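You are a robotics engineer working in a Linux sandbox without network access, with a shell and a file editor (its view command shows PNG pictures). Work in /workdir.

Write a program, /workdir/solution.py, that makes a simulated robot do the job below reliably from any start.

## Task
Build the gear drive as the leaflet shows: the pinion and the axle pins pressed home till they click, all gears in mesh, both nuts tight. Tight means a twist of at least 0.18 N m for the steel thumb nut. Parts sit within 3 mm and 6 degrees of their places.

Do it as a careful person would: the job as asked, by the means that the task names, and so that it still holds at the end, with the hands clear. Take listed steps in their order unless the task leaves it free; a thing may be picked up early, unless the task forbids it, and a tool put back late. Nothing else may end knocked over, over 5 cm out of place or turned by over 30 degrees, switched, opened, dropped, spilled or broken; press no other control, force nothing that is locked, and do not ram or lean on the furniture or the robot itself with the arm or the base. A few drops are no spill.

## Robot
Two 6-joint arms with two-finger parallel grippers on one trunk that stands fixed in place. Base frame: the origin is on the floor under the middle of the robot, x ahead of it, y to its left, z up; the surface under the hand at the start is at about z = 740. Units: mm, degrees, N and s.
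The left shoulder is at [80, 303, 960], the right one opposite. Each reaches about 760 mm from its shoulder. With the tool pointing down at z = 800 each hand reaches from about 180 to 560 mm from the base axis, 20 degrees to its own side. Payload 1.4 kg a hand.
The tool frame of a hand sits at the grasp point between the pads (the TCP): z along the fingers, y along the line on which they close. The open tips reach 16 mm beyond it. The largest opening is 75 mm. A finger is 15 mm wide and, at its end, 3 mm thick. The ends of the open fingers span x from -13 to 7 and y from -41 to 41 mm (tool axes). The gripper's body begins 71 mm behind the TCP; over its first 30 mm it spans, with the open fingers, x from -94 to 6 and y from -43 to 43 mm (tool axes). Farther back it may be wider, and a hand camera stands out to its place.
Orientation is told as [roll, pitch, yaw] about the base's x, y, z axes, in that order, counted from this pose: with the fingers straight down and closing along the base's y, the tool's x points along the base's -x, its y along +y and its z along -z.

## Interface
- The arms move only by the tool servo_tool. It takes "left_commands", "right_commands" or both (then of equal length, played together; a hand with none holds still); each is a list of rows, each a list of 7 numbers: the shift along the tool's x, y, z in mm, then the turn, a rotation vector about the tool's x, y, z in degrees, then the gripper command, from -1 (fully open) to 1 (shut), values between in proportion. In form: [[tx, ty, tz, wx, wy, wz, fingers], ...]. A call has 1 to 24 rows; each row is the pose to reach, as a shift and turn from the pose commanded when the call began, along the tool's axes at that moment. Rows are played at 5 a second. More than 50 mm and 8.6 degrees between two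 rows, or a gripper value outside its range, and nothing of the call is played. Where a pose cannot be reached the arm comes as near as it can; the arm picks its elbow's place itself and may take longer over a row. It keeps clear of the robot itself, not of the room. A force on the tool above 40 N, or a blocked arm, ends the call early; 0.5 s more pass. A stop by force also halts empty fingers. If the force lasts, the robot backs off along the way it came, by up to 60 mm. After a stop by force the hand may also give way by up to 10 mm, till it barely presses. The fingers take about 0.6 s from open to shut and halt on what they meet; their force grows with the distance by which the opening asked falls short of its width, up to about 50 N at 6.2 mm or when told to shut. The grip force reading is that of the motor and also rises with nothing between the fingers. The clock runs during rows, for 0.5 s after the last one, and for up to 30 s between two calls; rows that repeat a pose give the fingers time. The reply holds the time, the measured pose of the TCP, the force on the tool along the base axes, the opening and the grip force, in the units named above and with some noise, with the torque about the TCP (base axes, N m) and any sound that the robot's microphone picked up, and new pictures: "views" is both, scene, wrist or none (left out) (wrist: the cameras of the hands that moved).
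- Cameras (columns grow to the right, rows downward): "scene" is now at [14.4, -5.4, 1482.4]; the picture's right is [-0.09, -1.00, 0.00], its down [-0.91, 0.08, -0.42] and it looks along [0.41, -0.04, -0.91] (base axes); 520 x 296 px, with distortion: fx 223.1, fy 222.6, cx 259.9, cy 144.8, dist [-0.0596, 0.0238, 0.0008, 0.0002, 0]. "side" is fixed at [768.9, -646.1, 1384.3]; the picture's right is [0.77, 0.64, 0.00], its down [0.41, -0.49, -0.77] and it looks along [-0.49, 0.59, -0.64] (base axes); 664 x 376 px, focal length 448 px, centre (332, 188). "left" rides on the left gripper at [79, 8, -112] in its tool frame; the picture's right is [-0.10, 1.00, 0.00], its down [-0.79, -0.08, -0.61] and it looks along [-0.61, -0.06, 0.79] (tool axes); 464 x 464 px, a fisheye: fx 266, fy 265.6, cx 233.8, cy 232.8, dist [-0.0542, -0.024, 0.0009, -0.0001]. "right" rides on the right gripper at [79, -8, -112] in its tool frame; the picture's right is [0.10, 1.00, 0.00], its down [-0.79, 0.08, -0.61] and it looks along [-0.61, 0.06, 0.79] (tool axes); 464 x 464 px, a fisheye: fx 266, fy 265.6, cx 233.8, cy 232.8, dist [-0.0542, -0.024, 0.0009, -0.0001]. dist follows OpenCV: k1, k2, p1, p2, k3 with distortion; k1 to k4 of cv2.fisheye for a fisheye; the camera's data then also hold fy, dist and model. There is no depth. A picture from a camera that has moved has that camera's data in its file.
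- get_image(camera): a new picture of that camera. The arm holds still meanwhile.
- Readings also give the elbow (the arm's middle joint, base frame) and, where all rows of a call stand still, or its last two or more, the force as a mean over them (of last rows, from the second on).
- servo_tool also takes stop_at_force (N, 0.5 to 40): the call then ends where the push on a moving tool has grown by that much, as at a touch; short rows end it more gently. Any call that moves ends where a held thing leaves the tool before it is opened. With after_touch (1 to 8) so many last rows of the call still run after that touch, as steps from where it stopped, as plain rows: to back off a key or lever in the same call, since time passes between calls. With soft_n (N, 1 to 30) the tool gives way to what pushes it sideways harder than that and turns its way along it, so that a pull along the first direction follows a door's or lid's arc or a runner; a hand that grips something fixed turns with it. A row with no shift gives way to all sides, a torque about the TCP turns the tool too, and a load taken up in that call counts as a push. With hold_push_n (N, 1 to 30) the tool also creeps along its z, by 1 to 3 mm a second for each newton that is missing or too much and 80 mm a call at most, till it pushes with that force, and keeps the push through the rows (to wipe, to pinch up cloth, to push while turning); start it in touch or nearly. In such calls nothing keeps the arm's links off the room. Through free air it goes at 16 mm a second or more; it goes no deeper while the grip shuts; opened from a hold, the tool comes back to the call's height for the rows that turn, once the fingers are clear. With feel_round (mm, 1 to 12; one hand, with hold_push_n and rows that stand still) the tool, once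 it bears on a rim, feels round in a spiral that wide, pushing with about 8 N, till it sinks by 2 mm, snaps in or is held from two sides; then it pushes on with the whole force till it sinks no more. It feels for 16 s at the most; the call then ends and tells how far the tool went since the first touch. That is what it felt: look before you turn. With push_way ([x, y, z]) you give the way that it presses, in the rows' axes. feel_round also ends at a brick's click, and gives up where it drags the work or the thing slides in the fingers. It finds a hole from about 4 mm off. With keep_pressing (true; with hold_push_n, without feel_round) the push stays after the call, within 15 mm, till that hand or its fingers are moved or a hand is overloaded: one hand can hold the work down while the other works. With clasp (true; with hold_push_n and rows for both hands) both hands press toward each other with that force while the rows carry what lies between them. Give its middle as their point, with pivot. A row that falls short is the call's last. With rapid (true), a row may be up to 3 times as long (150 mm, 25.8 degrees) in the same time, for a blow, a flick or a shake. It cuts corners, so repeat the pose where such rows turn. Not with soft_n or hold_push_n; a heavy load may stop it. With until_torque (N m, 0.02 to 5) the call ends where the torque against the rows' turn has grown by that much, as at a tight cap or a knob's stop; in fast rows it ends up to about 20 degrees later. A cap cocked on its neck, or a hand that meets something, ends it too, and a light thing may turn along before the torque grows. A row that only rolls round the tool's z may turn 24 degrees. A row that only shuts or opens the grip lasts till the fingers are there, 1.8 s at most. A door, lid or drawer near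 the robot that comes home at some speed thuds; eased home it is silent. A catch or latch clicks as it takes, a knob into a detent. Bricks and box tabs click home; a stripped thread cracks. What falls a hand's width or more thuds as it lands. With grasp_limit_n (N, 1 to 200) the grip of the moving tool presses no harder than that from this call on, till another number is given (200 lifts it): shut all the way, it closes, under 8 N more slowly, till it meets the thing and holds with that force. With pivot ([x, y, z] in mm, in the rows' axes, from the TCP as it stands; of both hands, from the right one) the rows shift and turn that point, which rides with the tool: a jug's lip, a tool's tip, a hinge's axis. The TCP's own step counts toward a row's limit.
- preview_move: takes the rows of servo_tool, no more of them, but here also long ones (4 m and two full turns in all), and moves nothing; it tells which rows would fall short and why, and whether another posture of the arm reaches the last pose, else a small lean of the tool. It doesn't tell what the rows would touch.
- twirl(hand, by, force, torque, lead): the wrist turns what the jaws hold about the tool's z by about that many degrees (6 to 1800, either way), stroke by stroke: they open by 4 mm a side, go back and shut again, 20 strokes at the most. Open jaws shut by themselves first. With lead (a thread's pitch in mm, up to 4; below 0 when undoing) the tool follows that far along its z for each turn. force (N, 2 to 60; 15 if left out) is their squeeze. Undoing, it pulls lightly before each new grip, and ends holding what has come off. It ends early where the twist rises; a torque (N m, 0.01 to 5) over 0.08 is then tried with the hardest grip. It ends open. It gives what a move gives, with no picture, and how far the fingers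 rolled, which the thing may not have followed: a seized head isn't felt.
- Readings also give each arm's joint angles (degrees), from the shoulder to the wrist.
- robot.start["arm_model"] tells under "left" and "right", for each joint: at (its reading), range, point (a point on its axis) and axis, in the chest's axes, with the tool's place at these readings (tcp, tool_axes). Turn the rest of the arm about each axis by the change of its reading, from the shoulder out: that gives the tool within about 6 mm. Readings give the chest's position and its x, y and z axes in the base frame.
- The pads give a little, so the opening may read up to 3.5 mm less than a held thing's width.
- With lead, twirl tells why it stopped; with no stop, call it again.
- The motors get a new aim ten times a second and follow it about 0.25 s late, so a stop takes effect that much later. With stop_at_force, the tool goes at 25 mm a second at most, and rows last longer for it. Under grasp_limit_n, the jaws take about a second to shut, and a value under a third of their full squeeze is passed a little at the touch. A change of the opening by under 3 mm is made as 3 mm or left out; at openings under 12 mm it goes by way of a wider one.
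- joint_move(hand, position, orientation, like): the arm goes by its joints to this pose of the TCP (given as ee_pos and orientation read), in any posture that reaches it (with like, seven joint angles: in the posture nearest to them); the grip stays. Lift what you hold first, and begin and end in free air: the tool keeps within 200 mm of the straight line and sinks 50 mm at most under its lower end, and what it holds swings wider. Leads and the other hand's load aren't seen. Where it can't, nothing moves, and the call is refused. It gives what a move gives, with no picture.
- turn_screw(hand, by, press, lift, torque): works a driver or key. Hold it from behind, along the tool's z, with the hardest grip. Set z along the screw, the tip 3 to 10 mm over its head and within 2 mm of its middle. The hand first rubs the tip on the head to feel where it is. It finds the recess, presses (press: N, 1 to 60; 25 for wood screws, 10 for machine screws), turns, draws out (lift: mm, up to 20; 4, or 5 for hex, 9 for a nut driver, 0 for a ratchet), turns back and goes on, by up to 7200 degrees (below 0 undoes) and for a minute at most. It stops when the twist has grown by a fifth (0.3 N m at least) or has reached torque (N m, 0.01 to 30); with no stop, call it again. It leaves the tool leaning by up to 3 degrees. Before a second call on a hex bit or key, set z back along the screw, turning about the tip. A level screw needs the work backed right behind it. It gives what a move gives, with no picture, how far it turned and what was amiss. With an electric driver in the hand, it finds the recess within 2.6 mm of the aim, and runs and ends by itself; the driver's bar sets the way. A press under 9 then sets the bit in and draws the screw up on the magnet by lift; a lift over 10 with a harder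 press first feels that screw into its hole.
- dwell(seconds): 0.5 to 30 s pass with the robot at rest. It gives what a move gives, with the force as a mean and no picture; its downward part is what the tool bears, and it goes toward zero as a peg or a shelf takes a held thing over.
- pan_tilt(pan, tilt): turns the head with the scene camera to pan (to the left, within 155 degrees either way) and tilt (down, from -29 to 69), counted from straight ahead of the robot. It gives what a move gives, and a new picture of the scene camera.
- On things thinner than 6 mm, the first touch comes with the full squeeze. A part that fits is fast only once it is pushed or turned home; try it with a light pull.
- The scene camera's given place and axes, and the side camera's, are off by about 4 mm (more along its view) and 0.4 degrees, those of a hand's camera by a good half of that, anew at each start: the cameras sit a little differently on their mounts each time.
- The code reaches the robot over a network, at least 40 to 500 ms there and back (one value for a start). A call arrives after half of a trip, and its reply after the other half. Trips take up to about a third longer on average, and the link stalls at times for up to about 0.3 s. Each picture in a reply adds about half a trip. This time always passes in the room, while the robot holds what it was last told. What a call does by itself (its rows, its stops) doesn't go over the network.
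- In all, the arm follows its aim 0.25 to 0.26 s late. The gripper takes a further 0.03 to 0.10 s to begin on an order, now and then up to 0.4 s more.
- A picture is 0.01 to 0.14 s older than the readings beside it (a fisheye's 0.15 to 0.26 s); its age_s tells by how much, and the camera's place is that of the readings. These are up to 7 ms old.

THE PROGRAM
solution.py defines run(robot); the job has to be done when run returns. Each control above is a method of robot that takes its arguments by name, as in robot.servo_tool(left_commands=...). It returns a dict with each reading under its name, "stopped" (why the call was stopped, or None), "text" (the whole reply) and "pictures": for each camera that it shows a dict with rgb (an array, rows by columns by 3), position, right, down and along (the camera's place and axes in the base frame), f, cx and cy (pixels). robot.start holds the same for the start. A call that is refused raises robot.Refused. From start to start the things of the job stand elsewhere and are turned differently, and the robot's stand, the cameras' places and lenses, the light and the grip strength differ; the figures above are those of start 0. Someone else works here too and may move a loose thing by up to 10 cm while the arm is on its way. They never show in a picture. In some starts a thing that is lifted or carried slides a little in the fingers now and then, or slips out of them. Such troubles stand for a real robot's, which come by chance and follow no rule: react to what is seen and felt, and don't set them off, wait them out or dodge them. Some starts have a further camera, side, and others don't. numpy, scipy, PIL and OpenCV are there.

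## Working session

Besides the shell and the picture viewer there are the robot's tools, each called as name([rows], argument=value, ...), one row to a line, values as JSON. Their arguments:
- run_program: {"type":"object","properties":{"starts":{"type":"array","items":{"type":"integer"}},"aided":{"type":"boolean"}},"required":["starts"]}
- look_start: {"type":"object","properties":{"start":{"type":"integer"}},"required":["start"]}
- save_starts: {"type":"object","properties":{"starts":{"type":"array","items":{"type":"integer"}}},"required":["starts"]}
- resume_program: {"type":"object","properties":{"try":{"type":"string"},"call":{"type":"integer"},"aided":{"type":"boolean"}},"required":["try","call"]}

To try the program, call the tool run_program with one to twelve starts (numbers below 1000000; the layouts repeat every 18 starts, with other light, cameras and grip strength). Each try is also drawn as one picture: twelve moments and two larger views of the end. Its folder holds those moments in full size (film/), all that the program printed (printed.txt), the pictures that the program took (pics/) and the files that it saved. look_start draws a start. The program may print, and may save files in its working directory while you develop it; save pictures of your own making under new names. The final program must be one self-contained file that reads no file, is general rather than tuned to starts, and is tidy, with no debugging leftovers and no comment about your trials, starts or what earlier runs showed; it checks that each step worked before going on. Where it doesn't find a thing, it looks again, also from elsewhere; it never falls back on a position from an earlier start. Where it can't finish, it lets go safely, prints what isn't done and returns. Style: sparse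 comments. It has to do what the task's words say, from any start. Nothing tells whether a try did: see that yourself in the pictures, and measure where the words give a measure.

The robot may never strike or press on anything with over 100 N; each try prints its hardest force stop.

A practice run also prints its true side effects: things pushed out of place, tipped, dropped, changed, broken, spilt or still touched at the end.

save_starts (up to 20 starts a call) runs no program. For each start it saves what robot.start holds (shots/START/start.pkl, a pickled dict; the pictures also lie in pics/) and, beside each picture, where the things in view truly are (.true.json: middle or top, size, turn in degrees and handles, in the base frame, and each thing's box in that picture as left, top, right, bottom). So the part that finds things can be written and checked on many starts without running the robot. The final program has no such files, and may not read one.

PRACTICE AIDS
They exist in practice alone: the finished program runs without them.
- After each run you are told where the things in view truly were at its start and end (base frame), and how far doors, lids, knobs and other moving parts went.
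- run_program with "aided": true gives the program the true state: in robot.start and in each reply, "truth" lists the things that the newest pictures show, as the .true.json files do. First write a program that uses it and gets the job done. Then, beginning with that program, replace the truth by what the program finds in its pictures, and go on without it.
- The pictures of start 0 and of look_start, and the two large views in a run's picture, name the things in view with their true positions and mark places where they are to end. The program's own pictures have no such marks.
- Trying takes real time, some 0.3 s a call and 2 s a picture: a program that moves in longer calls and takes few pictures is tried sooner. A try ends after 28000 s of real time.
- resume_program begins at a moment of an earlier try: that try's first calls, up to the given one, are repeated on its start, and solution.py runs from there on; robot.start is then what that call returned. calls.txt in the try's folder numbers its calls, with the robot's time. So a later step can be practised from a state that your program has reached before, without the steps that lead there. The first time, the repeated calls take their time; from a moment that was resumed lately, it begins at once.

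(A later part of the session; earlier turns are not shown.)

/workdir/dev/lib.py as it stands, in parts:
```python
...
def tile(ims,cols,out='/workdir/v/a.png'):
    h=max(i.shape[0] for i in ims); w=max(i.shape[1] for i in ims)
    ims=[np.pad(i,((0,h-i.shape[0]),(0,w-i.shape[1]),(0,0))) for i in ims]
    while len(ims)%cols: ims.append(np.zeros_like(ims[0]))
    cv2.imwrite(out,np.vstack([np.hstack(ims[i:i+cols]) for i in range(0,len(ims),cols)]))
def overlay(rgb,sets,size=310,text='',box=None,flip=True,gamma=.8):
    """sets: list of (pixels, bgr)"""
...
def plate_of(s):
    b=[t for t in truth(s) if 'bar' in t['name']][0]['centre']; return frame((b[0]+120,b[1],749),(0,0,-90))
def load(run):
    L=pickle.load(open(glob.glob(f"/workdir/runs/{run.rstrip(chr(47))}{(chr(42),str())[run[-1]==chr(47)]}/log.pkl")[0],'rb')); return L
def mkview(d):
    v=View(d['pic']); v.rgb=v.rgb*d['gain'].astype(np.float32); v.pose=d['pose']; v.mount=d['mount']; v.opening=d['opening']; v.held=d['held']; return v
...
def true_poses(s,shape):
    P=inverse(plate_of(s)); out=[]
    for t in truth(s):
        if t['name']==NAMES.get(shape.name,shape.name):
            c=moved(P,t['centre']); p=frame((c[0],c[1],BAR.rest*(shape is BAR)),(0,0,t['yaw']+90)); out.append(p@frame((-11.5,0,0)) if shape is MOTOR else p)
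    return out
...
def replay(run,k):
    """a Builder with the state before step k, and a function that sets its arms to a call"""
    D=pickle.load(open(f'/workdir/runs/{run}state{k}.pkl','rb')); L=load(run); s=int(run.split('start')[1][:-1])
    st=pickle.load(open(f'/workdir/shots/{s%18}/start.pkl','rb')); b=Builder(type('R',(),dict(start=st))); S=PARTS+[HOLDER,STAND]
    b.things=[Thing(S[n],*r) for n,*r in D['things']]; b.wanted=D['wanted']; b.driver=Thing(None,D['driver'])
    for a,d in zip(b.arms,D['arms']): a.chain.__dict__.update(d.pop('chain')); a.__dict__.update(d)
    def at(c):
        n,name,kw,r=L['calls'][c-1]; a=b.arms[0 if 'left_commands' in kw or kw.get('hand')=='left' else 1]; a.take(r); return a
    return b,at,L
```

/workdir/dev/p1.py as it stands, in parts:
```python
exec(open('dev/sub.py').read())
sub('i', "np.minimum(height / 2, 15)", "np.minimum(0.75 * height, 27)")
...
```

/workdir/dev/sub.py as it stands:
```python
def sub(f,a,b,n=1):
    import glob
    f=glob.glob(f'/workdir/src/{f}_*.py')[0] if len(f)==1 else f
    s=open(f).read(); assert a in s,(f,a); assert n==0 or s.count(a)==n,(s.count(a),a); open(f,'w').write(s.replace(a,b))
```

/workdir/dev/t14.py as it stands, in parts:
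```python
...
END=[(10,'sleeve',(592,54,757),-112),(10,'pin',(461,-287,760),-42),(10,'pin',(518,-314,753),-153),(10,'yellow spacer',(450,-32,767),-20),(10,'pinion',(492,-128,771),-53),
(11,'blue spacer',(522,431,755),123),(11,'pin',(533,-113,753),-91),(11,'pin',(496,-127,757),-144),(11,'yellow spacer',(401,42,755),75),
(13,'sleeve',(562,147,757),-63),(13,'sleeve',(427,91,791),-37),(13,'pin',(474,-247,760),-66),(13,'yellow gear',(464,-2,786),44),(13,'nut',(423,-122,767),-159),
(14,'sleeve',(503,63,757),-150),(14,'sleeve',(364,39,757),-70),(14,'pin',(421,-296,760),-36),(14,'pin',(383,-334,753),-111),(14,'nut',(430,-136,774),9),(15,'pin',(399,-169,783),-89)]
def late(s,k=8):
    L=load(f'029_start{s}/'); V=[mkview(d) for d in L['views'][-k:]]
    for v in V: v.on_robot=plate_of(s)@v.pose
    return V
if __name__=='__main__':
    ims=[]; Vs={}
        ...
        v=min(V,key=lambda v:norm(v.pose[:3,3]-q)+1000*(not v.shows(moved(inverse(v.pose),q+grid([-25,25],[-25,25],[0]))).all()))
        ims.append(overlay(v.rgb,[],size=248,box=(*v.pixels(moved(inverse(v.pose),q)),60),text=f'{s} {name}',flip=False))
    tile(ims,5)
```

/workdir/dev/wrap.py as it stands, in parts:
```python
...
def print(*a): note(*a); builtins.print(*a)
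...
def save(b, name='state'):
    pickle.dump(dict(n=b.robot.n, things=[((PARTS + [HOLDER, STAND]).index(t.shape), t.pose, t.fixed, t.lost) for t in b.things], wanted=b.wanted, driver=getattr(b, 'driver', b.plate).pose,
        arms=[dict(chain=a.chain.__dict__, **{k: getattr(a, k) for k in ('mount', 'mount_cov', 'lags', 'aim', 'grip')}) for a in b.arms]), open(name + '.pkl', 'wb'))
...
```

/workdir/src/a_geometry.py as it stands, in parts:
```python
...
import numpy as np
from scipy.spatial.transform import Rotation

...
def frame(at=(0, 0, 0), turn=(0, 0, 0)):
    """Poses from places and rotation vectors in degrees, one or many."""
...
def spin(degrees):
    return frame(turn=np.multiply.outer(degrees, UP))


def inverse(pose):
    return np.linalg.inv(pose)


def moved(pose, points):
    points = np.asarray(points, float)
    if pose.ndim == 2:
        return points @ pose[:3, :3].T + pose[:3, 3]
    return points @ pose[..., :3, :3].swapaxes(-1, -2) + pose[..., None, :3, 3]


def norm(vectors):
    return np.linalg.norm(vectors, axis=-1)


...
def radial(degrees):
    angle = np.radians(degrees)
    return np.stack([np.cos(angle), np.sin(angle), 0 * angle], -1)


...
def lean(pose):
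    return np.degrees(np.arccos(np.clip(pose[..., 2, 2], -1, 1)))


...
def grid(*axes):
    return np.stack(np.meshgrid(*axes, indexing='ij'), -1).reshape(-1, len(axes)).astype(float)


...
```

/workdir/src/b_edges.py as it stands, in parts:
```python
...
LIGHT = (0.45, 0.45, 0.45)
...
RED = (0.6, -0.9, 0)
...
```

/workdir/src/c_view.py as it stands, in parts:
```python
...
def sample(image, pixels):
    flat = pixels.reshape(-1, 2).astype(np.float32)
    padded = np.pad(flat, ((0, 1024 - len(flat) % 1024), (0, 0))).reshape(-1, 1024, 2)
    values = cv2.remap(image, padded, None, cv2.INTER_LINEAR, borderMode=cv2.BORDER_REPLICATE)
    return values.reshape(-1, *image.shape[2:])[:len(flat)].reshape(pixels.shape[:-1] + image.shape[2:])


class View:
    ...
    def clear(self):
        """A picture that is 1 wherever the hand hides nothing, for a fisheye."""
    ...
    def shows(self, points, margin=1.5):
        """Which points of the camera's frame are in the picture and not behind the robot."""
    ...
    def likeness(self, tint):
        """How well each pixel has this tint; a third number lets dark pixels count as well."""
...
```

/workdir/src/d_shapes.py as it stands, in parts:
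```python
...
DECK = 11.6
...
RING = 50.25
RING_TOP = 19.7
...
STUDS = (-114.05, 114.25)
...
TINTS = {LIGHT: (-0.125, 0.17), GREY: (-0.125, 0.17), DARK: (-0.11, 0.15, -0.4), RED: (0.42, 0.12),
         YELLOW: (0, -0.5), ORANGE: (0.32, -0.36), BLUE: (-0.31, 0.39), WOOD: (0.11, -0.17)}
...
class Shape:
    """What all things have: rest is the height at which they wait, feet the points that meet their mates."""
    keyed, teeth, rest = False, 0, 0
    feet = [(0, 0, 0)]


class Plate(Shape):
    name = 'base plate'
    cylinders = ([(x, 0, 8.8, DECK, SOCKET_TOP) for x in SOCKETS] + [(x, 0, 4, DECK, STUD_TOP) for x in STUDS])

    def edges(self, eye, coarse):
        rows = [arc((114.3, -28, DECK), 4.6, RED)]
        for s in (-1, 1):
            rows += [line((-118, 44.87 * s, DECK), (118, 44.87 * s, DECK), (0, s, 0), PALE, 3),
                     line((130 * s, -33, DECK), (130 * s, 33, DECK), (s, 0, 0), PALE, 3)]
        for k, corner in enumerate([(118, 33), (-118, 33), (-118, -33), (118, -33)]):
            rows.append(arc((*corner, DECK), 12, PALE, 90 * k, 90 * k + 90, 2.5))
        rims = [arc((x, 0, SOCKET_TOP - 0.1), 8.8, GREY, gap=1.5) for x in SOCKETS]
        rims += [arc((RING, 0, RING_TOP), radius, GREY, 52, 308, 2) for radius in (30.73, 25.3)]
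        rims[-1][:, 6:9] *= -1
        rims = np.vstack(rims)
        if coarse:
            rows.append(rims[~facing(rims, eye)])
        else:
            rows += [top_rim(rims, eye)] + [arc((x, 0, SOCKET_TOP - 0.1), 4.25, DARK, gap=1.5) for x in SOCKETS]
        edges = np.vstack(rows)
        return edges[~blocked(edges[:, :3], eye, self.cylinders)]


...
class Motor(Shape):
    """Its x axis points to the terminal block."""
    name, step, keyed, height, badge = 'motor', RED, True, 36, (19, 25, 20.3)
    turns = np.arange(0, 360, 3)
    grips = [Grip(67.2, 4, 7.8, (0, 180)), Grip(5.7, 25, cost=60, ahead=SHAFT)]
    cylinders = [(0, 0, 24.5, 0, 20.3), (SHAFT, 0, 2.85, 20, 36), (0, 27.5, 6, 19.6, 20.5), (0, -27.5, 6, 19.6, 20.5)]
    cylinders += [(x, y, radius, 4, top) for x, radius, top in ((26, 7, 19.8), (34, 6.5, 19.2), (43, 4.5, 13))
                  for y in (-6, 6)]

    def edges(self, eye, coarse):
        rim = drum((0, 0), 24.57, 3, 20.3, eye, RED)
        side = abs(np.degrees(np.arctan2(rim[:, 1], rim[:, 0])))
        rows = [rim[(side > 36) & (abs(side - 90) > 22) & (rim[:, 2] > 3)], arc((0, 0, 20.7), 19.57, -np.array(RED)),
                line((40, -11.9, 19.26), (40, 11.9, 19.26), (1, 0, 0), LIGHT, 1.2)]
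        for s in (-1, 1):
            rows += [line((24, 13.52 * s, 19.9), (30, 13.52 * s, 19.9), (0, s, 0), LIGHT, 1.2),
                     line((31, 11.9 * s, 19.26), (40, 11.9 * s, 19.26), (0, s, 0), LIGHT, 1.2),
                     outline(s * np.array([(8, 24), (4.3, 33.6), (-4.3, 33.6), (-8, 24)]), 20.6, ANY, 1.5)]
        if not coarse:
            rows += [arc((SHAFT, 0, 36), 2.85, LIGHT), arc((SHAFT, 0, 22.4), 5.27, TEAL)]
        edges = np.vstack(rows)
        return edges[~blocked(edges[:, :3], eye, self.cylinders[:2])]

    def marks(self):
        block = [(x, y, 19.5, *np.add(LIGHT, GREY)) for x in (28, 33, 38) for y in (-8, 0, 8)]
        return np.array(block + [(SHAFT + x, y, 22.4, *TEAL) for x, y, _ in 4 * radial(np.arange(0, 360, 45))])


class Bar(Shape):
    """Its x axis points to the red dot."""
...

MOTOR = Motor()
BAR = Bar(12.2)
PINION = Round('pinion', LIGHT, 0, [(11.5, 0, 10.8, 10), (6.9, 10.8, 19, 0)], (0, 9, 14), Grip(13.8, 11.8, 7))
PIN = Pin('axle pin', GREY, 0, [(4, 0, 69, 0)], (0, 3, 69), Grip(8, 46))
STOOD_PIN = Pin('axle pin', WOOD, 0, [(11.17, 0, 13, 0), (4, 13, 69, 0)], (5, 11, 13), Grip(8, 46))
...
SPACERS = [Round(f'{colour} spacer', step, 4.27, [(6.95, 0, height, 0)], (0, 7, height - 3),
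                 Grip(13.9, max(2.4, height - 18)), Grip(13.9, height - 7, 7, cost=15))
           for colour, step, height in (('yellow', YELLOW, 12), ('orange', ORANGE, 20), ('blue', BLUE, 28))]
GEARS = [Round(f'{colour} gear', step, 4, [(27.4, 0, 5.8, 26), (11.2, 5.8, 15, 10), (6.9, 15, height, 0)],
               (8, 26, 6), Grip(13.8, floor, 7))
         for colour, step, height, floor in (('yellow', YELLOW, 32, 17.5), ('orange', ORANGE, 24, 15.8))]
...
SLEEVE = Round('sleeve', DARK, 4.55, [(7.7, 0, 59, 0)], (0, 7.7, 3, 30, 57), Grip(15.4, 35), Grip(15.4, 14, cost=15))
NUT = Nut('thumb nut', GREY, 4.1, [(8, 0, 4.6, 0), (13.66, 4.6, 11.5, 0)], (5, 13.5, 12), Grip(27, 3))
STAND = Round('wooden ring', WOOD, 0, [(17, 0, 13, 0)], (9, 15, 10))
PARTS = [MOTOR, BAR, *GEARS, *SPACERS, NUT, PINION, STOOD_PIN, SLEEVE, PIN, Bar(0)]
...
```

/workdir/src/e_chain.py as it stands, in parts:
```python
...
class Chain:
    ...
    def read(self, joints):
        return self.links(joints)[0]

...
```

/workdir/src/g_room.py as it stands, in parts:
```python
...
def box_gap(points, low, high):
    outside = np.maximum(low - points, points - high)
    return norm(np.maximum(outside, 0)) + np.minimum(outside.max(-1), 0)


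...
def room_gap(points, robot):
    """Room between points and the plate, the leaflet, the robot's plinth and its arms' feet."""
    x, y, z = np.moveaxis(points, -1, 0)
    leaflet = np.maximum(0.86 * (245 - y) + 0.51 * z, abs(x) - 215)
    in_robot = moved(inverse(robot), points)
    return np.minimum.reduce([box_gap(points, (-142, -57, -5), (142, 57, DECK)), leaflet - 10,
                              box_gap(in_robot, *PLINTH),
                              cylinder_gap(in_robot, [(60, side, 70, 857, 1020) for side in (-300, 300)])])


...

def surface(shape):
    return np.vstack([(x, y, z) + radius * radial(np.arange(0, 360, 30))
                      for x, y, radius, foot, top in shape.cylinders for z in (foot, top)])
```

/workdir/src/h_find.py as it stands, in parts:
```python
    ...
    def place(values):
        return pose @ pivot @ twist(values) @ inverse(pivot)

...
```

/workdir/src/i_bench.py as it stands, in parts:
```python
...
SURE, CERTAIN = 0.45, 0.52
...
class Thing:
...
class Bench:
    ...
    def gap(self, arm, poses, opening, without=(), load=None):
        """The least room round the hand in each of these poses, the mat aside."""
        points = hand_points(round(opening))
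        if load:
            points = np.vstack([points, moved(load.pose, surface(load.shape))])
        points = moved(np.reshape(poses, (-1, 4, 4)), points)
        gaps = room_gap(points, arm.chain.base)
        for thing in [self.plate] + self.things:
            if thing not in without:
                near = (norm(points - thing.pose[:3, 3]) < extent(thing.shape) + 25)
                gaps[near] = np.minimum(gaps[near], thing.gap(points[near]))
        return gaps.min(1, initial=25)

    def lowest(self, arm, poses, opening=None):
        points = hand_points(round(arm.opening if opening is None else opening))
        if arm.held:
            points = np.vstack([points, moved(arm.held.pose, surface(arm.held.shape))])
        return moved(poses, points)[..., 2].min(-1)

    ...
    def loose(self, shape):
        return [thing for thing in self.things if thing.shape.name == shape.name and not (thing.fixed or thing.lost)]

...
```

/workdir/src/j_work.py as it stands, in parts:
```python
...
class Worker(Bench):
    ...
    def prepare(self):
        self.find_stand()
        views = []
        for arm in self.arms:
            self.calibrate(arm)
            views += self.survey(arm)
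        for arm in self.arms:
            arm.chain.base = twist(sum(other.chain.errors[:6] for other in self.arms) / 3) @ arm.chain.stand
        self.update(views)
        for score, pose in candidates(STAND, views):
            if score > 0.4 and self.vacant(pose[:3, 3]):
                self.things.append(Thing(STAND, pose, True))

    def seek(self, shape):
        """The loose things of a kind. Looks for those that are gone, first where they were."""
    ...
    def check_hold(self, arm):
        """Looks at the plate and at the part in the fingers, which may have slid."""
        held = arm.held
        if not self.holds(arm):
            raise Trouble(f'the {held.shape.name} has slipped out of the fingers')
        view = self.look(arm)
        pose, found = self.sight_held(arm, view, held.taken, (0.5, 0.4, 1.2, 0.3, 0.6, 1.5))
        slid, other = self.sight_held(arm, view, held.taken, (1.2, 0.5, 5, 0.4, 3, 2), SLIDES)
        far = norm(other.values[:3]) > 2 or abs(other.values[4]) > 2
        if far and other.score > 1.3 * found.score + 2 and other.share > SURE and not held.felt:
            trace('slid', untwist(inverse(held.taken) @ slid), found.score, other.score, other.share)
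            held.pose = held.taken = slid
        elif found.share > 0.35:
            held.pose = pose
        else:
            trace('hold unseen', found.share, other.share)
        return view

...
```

```bash
cd /workdir && python3 - <<'E'
exec(open('dev/sub.py').read())
sub('j','''        if far and other.score > 1.3 * found.score + 2 and other.share > SURE and not held.felt:''',
'''        if far and other.score > 1.3 * found.score + 2 and other.share > SURE and not held.felt and held.shape is not PIN:''')
open('src/h_find.py','a').write('''

def silhouettes(view, pose, points):
    """A polygon for each cylinder of a surface, in sixteenths of a pixel."""
    pixels = np.int32(16 * view.pixels(moved(inverse(view.pose) @ pose, points)))
    return [cv2.convexHull(rims) for rims in pixels.reshape(-1, 24, 2)]


def painted(size, polygons, corner=(0, 0)):
    canvas = np.zeros(size, np.uint8)
    for polygon in polygons:
        cv2.fillConvexPoly(canvas, polygon - 16 * np.int32(corner), 1, shift=4)
    return canvas > 0


def evidence(view, shape, known):
    """How much each pixel speaks for and against the part; known things, as poses and cylinders, say little."""
    like = np.max([view.likeness(TINTS[step]) for step in shape.colours], 0)
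    weight = view.clear.copy()
    for pose, cylinders in known:
        for polygon in silhouettes(view, pose, surface(np.add(cylinders, (0, 0, 1.5, -1, 1.5)))):
            if np.ptp(polygon, 0).max() < 16 * 250 and (mask := painted(like.shape, [polygon])).any():
                weight[mask] *= like[mask] * (np.quantile(like[mask], 0.75) < 0.35)
    return like * weight, np.maximum((1 - like) * weight, 0.15 * (1 - weight))


def blobs(views, clues):
    """Places in space at which several pictures show the part's colour, the likeliest first."""
    axes = np.arange(-460, 461, 4), np.arange(-232, 233, 4), np.arange(5, 90, 7)
    total, count = 0, 1.5
    for view, (pro, con) in zip(views, clues):
        points = np.float32(moved(inverse(view.pose), grid(*axes)))
        pixels = np.clip(view.pixels(points), 0, view.size - 1)
        near = sample(view.clear, pixels) * (norm(points) < 380)
        total, count = total + near * sample(cv2.GaussianBlur(pro - 0.5 * con, (0, 0), 2), pixels), count + near
    scores = np.float32(total / count).reshape([len(axis) for axis in axes]) - axes[2] / 1000
    best = np.float32(scores.max(2))
    peaks = np.argwhere((best == cv2.dilate(best, np.ones((13, 13)))) & (best > 0.08))
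    peaks = sorted(peaks, key=lambda peak: -best[tuple(peak)])
    return [np.array([axes[0][i], axes[1][j], axes[2][scores[i, j].argmax()]]) for i, j in peaks]


def fit_blob(shape, views, clues, place):
    """The pose near a place in which the part's outline best covers its colour, and how well it does."""
    def pose_of(values):
        x, y, rise, azimuth, tip, roll = values
        turn = spin(azimuth) @ frame(turn=(0, tip, 0)) @ spin(roll * shape.keyed)
        turned = moved(turn, points)
        return frame((*(x, y) - turned[:, :2].mean(0), max(rise, 0) - turned[:, 2].min())) @ turn

    def overlap(values):
        pose, both, either = pose_of(values), 0, 1
        for view, corner, pro, con in crops:
            mask = painted(pro.shape, silhouettes(view, pose, points), corner)
            both, either = both + pro[mask].sum(), either + pro.sum() + con[mask].sum()
        return both / either

    points, crops = surface(shape.cylinders), []
    size = norm(points - points.mean(0)).max()
    for view, (pro, con) in zip(views, clues):
        middle = moved(inverse(view.pose), place)
        if norm(middle) < 380 and view.shows(middle[None])[0]:
            pixel, half = view.pixels(middle), (1.5 * size + 6) * view.focal[0] / norm(middle)
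            (left, top), (right, bottom) = np.int32(np.maximum([pixel - half, pixel + half], 0))
            crops.append((norm(middle), (view, (left, top), pro[top:bottom, left:right], con[top:bottom, left:right])))
    crops = [crop for _, crop in sorted(crops, key=lambda pair: pair[0])[:4]]
    if len(crops) < 2:
        return 0, None
    bounds = [(c - 0.7 * size - 4, c + 0.7 * size + 4) for c in place[:2]]
    bounds += [(max(-6, place[2] - 2 * size), place[2] + 4), (-200, 200), (-10, 190), (-200, 200)]
    found = differential_evolution(lambda values: -overlap(values), bounds, seed=0, popsize=8, maxiter=45, polish=False)
    return -found.fun, pose_of(found.x)
''')
sub('a','from scipy.spatial','from scipy.optimize import differential_evolution\nfrom scipy.spatial')
sub('g','''def surface(shape):
    return np.vstack([(x, y, z) + radius * radial(np.arange(0, 360, 30))
                      for x, y, radius, foot, top in shape.cylinders for z in (foot, top)])''','''def surface(cylinders):
    return np.vstack([(x, y, z) + radius * radial(np.arange(0, 360, 30))
                      for x, y, radius, foot, top in cylinders for z in (foot, top)])''')
sub('i','surface(load.shape)','surface(load.shape.cylinders)')
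sub('i','surface(arm.held.shape)','surface(arm.held.shape.cylinders)')
sub('d','''    feet = [(0, 0, 0)]

''','''    feet = [(0, 0, 0)]

    @property
    def colours(self):
        return [self.step]

''')
sub('d','''    turns = np.arange(0, 360, 3)
''','''    turns, colours = np.arange(0, 360, 3), [RED, LIGHT]
''')
sub('d','''for x in STUDS])

''','''for x in STUDS])
    fittings = ([(RING, 0, 31, DECK, RING_TOP)] + [(x, y, 8, 0, DECK) for x in range(-78, 79, 12) for y in (-51, 51)]
                + [(x, y, 9, 0, DECK) for x in (-139, 139) for y in range(-24, 25, 12)])

''')
sub('d','''MOTOR = Motor()
''','''class Rests(Shape):
    """The two blocks on which the bar waits, in the bar's frame."""
    name, height = 'rests', 0
    cylinders = [(x, y, 5.5, -12.2, 0) for x in (-70, 70) for y in range(-16, 17, 8)]


MOTOR = Motor()
''')
sub('j','''                self.things.append(Thing(STAND, pose, True))
''','''                self.things.append(Thing(STAND, pose, True))
        self.things += [Thing(Rests(), bar.pose, True) for bar in self.loose(BAR) if bar.shape is BAR]
''')
sub('g','''    in_robot = moved(inverse(robot), points)
    return np.minimum.reduce([box_gap(points, (-142, -57, -5), (142, 57, DECK)), leaflet - 10,''','''    ring = np.maximum(abs(np.hypot(x - RING, y) - 28) - 2.8, z - RING_TOP)
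    in_robot = moved(inverse(robot), points)
    return np.minimum.reduce([box_gap(points, (-146, -57, -5), (146, 57, DECK)), ring, leaflet - 10,''')
E
sed -i 's/PARTS + \[HOLDER, STAND\]/PARTS + [HOLDER, STAND, RESTS]/g' dev/wrap.py; sed -i 's/PARTS+\[HOLDER,STAND\]/PARTS+[HOLDER,STAND,RESTS]/' dev/lib.py
python3 - <<'E'
exec(open('/workdir/dev/sub.py').read())
sub('d','BAR = Bar(12.2)\n','BAR = Bar(12.2)\nRESTS = Rests()\n'); sub('j','Thing(Rests(), bar','Thing(RESTS, bar')
E
grep -h -E 'DROPPED|SURVEY' runs/029_start10/log.txt; ls runs/029_start10; grep -c . runs/029_start10/calls.txt
```

```text
DROPPED axle pin [195.85  -6.67 118.4 ] 47
DROPPED sleeve [-92.07 114.6  102.82] 69
DROPPED blue spacer [ -70.46 -116.26   98.57] 87
DROPPED pinion [ 32.15  -0.58 106.97] 104
DROPPED axle pin [179.09  18.9   93.94] 123
DROPPED thumb nut [ 196.93 -102.62   93.48] 142
DROPPED yellow spacer [  1.67   0.87 114.18] 159
DROPPED yellow gear [-125.14   17.22  122.59] 175
SURVEY 191
calls.txt
film
film.png
log.pkl
log.txt
pics
printed.txt
solution.py
203
```

```bash
cd /workdir && cat > dev/t23.py <<'E'
exec(open('/workdir/dev/t14.py').read().split("if __name__")[0])
from multiprocessing import Pool
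SH={'sleeve':SLEEVE,'pin':PIN,'yellow spacer':SPACERS[0],'blue spacer':SPACERS[2],'pinion':PINION,'yellow gear':GEARS[0],'nut':NUT}
def known_of(s,L):
    K=[(np.eye(4),Plate.cylinders+Plate.fittings),(frame((0,-120,12.2)),RESTS.cylinders)]+[(frame((x,-116,0)),STAND.cylinders) for x in (-200,-260)]
    for sh in PARTS[:-2]: K+=[(p,sh.cylinders) for p in true_poses(s,sh)]
    return K
def job(k):
    s,name,p,yaw=END[k]; L=load(f'029_start{s}/'); sh=SH[name]; q=moved(inverse(plate_of(s)),p); t0=time.time()
    D=[(l.split('[')[0][8:].strip(),int(l.split(']')[1]),np.array(l.split('[')[1].split(']')[0].split(),float)) for l in open(f'/workdir/runs/029_start{s}/log.txt') if l.startswith('DROPPED')]
    c=min((d for d in D if d[0]==sh.name),key=lambda d:norm(d[2][:2]-q[:2]))[1]
    V=[mkview(d) for d in [d for d in L['views'] if d['call']>c][:2]+L['views'][-8:]]
    for v in V: v.on_robot=plate_of(s)@v.pose
    K=known_of(s,L)+[(frame(moved(inverse(plate_of(s)),e[2])),[(0,0,SH[e[1]].height/2+2,-8,8)]) for e in END if e[0]==s and e is not END[k] and norm(np.subtract(e[2],p))>50]
    C=[evidence(v,sh,K) for v in V]; B=blobs(V,C)[:6]; R=[fit_blob(sh,V,C,b) for b in B]
    mid=lambda P:moved(P,(0,0,sh.height/2))
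    ok=[i for i,(sc,P) in enumerate(R) if P is not None and norm(mid(P)-q)<25]
    txt=f'{s} {name} n{len(B)} '+' '.join(f'{sc:.2f}'+'*'*(i in ok) for i,(sc,P) in enumerate(R))
    v=min(V,key=lambda v:norm(v.pose[:3,3]-q)+1000*(not v.shows(moved(inverse(v.pose),q+grid([-25,25],[-25,25],[0]))).all())); sets=[]
    if ok:
        P=R[max(ok,key=lambda i:R[i][0])][1]; txt+=f' err {mid(P)-q} lean {lean(P):.0f} low {moved(P,surface(sh.cylinders))[:,2].min():.1f}'
        sets=[(np.vstack([h[:,0] for h in silhouettes(v,P,surface(sh.cylinders))])/16,(0,255,0))]
    return txt+f' {time.time()-t0:.0f}s',overlay(v.rgb,sets,size=248,box=(*v.pixels(moved(inverse(v.pose),q)),50),text=f'{s} {name}',flip=False)
if __name__=='__main__':
    ks=list(map(int,sys.argv[1:])) or range(len(END))
    with Pool(2) as p: O=p.map(job,ks)
    for k,(t,_) in zip(ks,O): print(k,t)
    tile([i for _,i in O],5)
E
OMP_NUM_THREADS=1 timeout 570 python3 dev/t23.py
```

```text
0 10 sleeve n6 0.18 0.21 0.23 0.24 0.23 0.00 3s
1 10 pin n6 0.38* 0.12 0.13 0.22 0.13 0.53 err [-1.13  0.74  1.86] lean 105 low 0.0 5s
2 10 pin n6 0.12 0.40 0.13 0.22 0.13 0.53 5s
3 10 yellow spacer n4 0.23 0.68* 0.00 0.25 err [-0.59 -0.81  0.84] lean 8 low 11.9 3s
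4 10 pinion n6 0.35 0.32 0.32 0.63 0.30 0.28 4s
5 11 blue spacer n3 0.79* 0.00 0.00 err [ 1.48 -2.7   6.58] lean 98 low 3.7 2s
6 11 pin n6 0.35 0.20 0.18 0.14 0.10 0.12 6s
7 11 pin n6 0.35* 0.20 0.18 0.14 0.10 0.12 err [ 1.51 -1.38  3.98] lean 81 low 2.5 6s
8 11 yellow spacer n5 0.80* 0.50 0.00 0.00 0.22 err [-0.14  0.54  1.24] lean 87 low 0.0 3s
9 13 sleeve n6 0.24* 0.21 0.31 0.38 0.00 0.00 err [ 7.27 12.19 14.43] lean 123 low 0.0 7s
10 13 sleeve n6 0.27* 0.38 0.00 0.00 0.00 0.00 err [ -0.61   2.74 -11.28] lean 14 low 0.2 5s
11 13 pin n6 0.20 0.13 0.11 0.21 0.12 0.11 6s
12 13 yellow gear n6 0.70* 0.71* 0.15 0.00 0.00 0.00 err [ 1.19 -0.74 -0.28] lean 10 low 16.4 4s
13 13 nut n6 0.54 0.73* 0.37 0.35 0.47 0.55 err [ 0.15 -0.6  -1.39] lean 24 low 8.1 5s
14 14 sleeve n6 0.33 0.24* 0.25 0.26* 0.00 0.00 err [ 0.76 -1.43  3.65] lean 94 low 1.7 5s
15 14 sleeve n6 0.32* 0.33 0.25 0.00 0.00 0.00 err [-3.78 -3.99 15.99] lean 111 low 6.4 3s
16 14 pin n6 0.18 0.53 0.12 0.11 0.23 0.38 7s
17 14 pin n6 0.24 0.53 0.12 0.37* 0.11 0.23 err [ 0.71 -0.97  1.78] lean 93 low 0.0 7s
18 14 nut n6 0.48 0.55 0.33 0.37 0.46 0.39 4s
19 15 pin n6 0.22 0.13 0.00 0.20 0.17 0.12 6s
```

View /workdir/v/a.png

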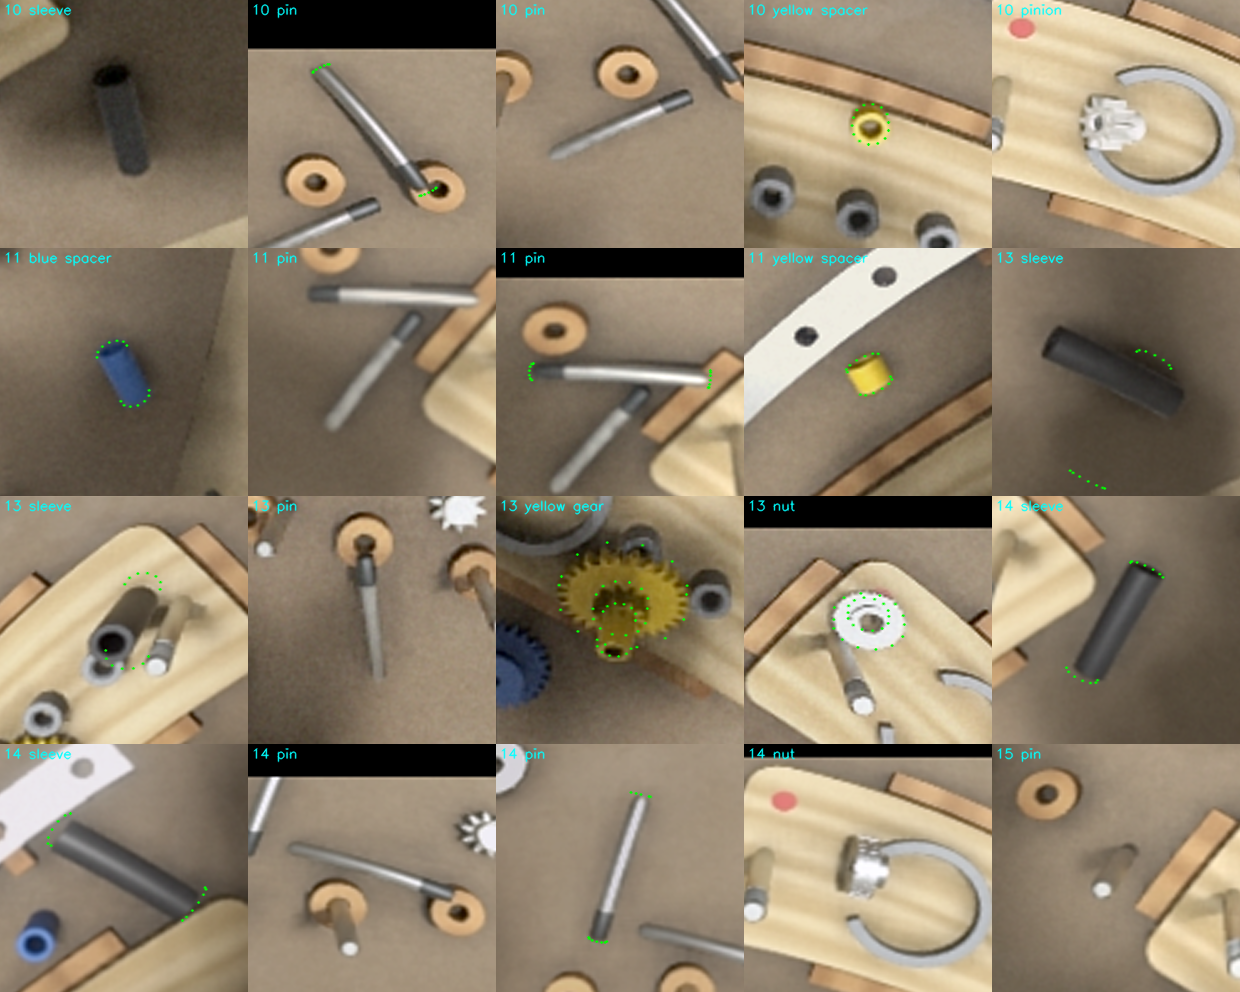

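```bash
cd /workdir && cat > dev/t24.py <<'E'
exec(open('/workdir/dev/lib.py').read())
ims=[]
for run in ('026_start0/','030_start23/','026_start9/','027_start8/','027_start6/','026_start4/'):
    L=load(run); drops=[n for n,name,kw,r in L['calls'] if 'left the tool' in (r['stopped'] or '')]
    for c in drops:
        cs=[n for n,name,kw,r in L['calls'] if n>c+1 and name=='servo_tool' and kw.get('views') and [v for k,v in kw.items() if 'commands' in k][0][0][6]==1]
        if not cs: print(run,c,'no regrip'); continue
        d=[d for d in L['views'] if c<d['call']<cs[0]][-1]; print(run,c,cs[0])
        ims.append(overlay(d['pic']['rgb']*d['gain'],[],size=248,box=(225,195,62),text=f'{run[1:3]}.{run[9:-1]} {c}',flip=False))
tile(ims,5)
E
python3 dev/t24.py
```

```text
026_start0/ 376 392
026_start0/ 579 626
026_start0/ 601 626
030_start23/ 355 368
030_start23/ 370 382
026_start9/ 47 100
026_start9/ 102 no regrip
027_start8/ 48 66
027_start6/ 297 308
026_start4/ 143 155
```

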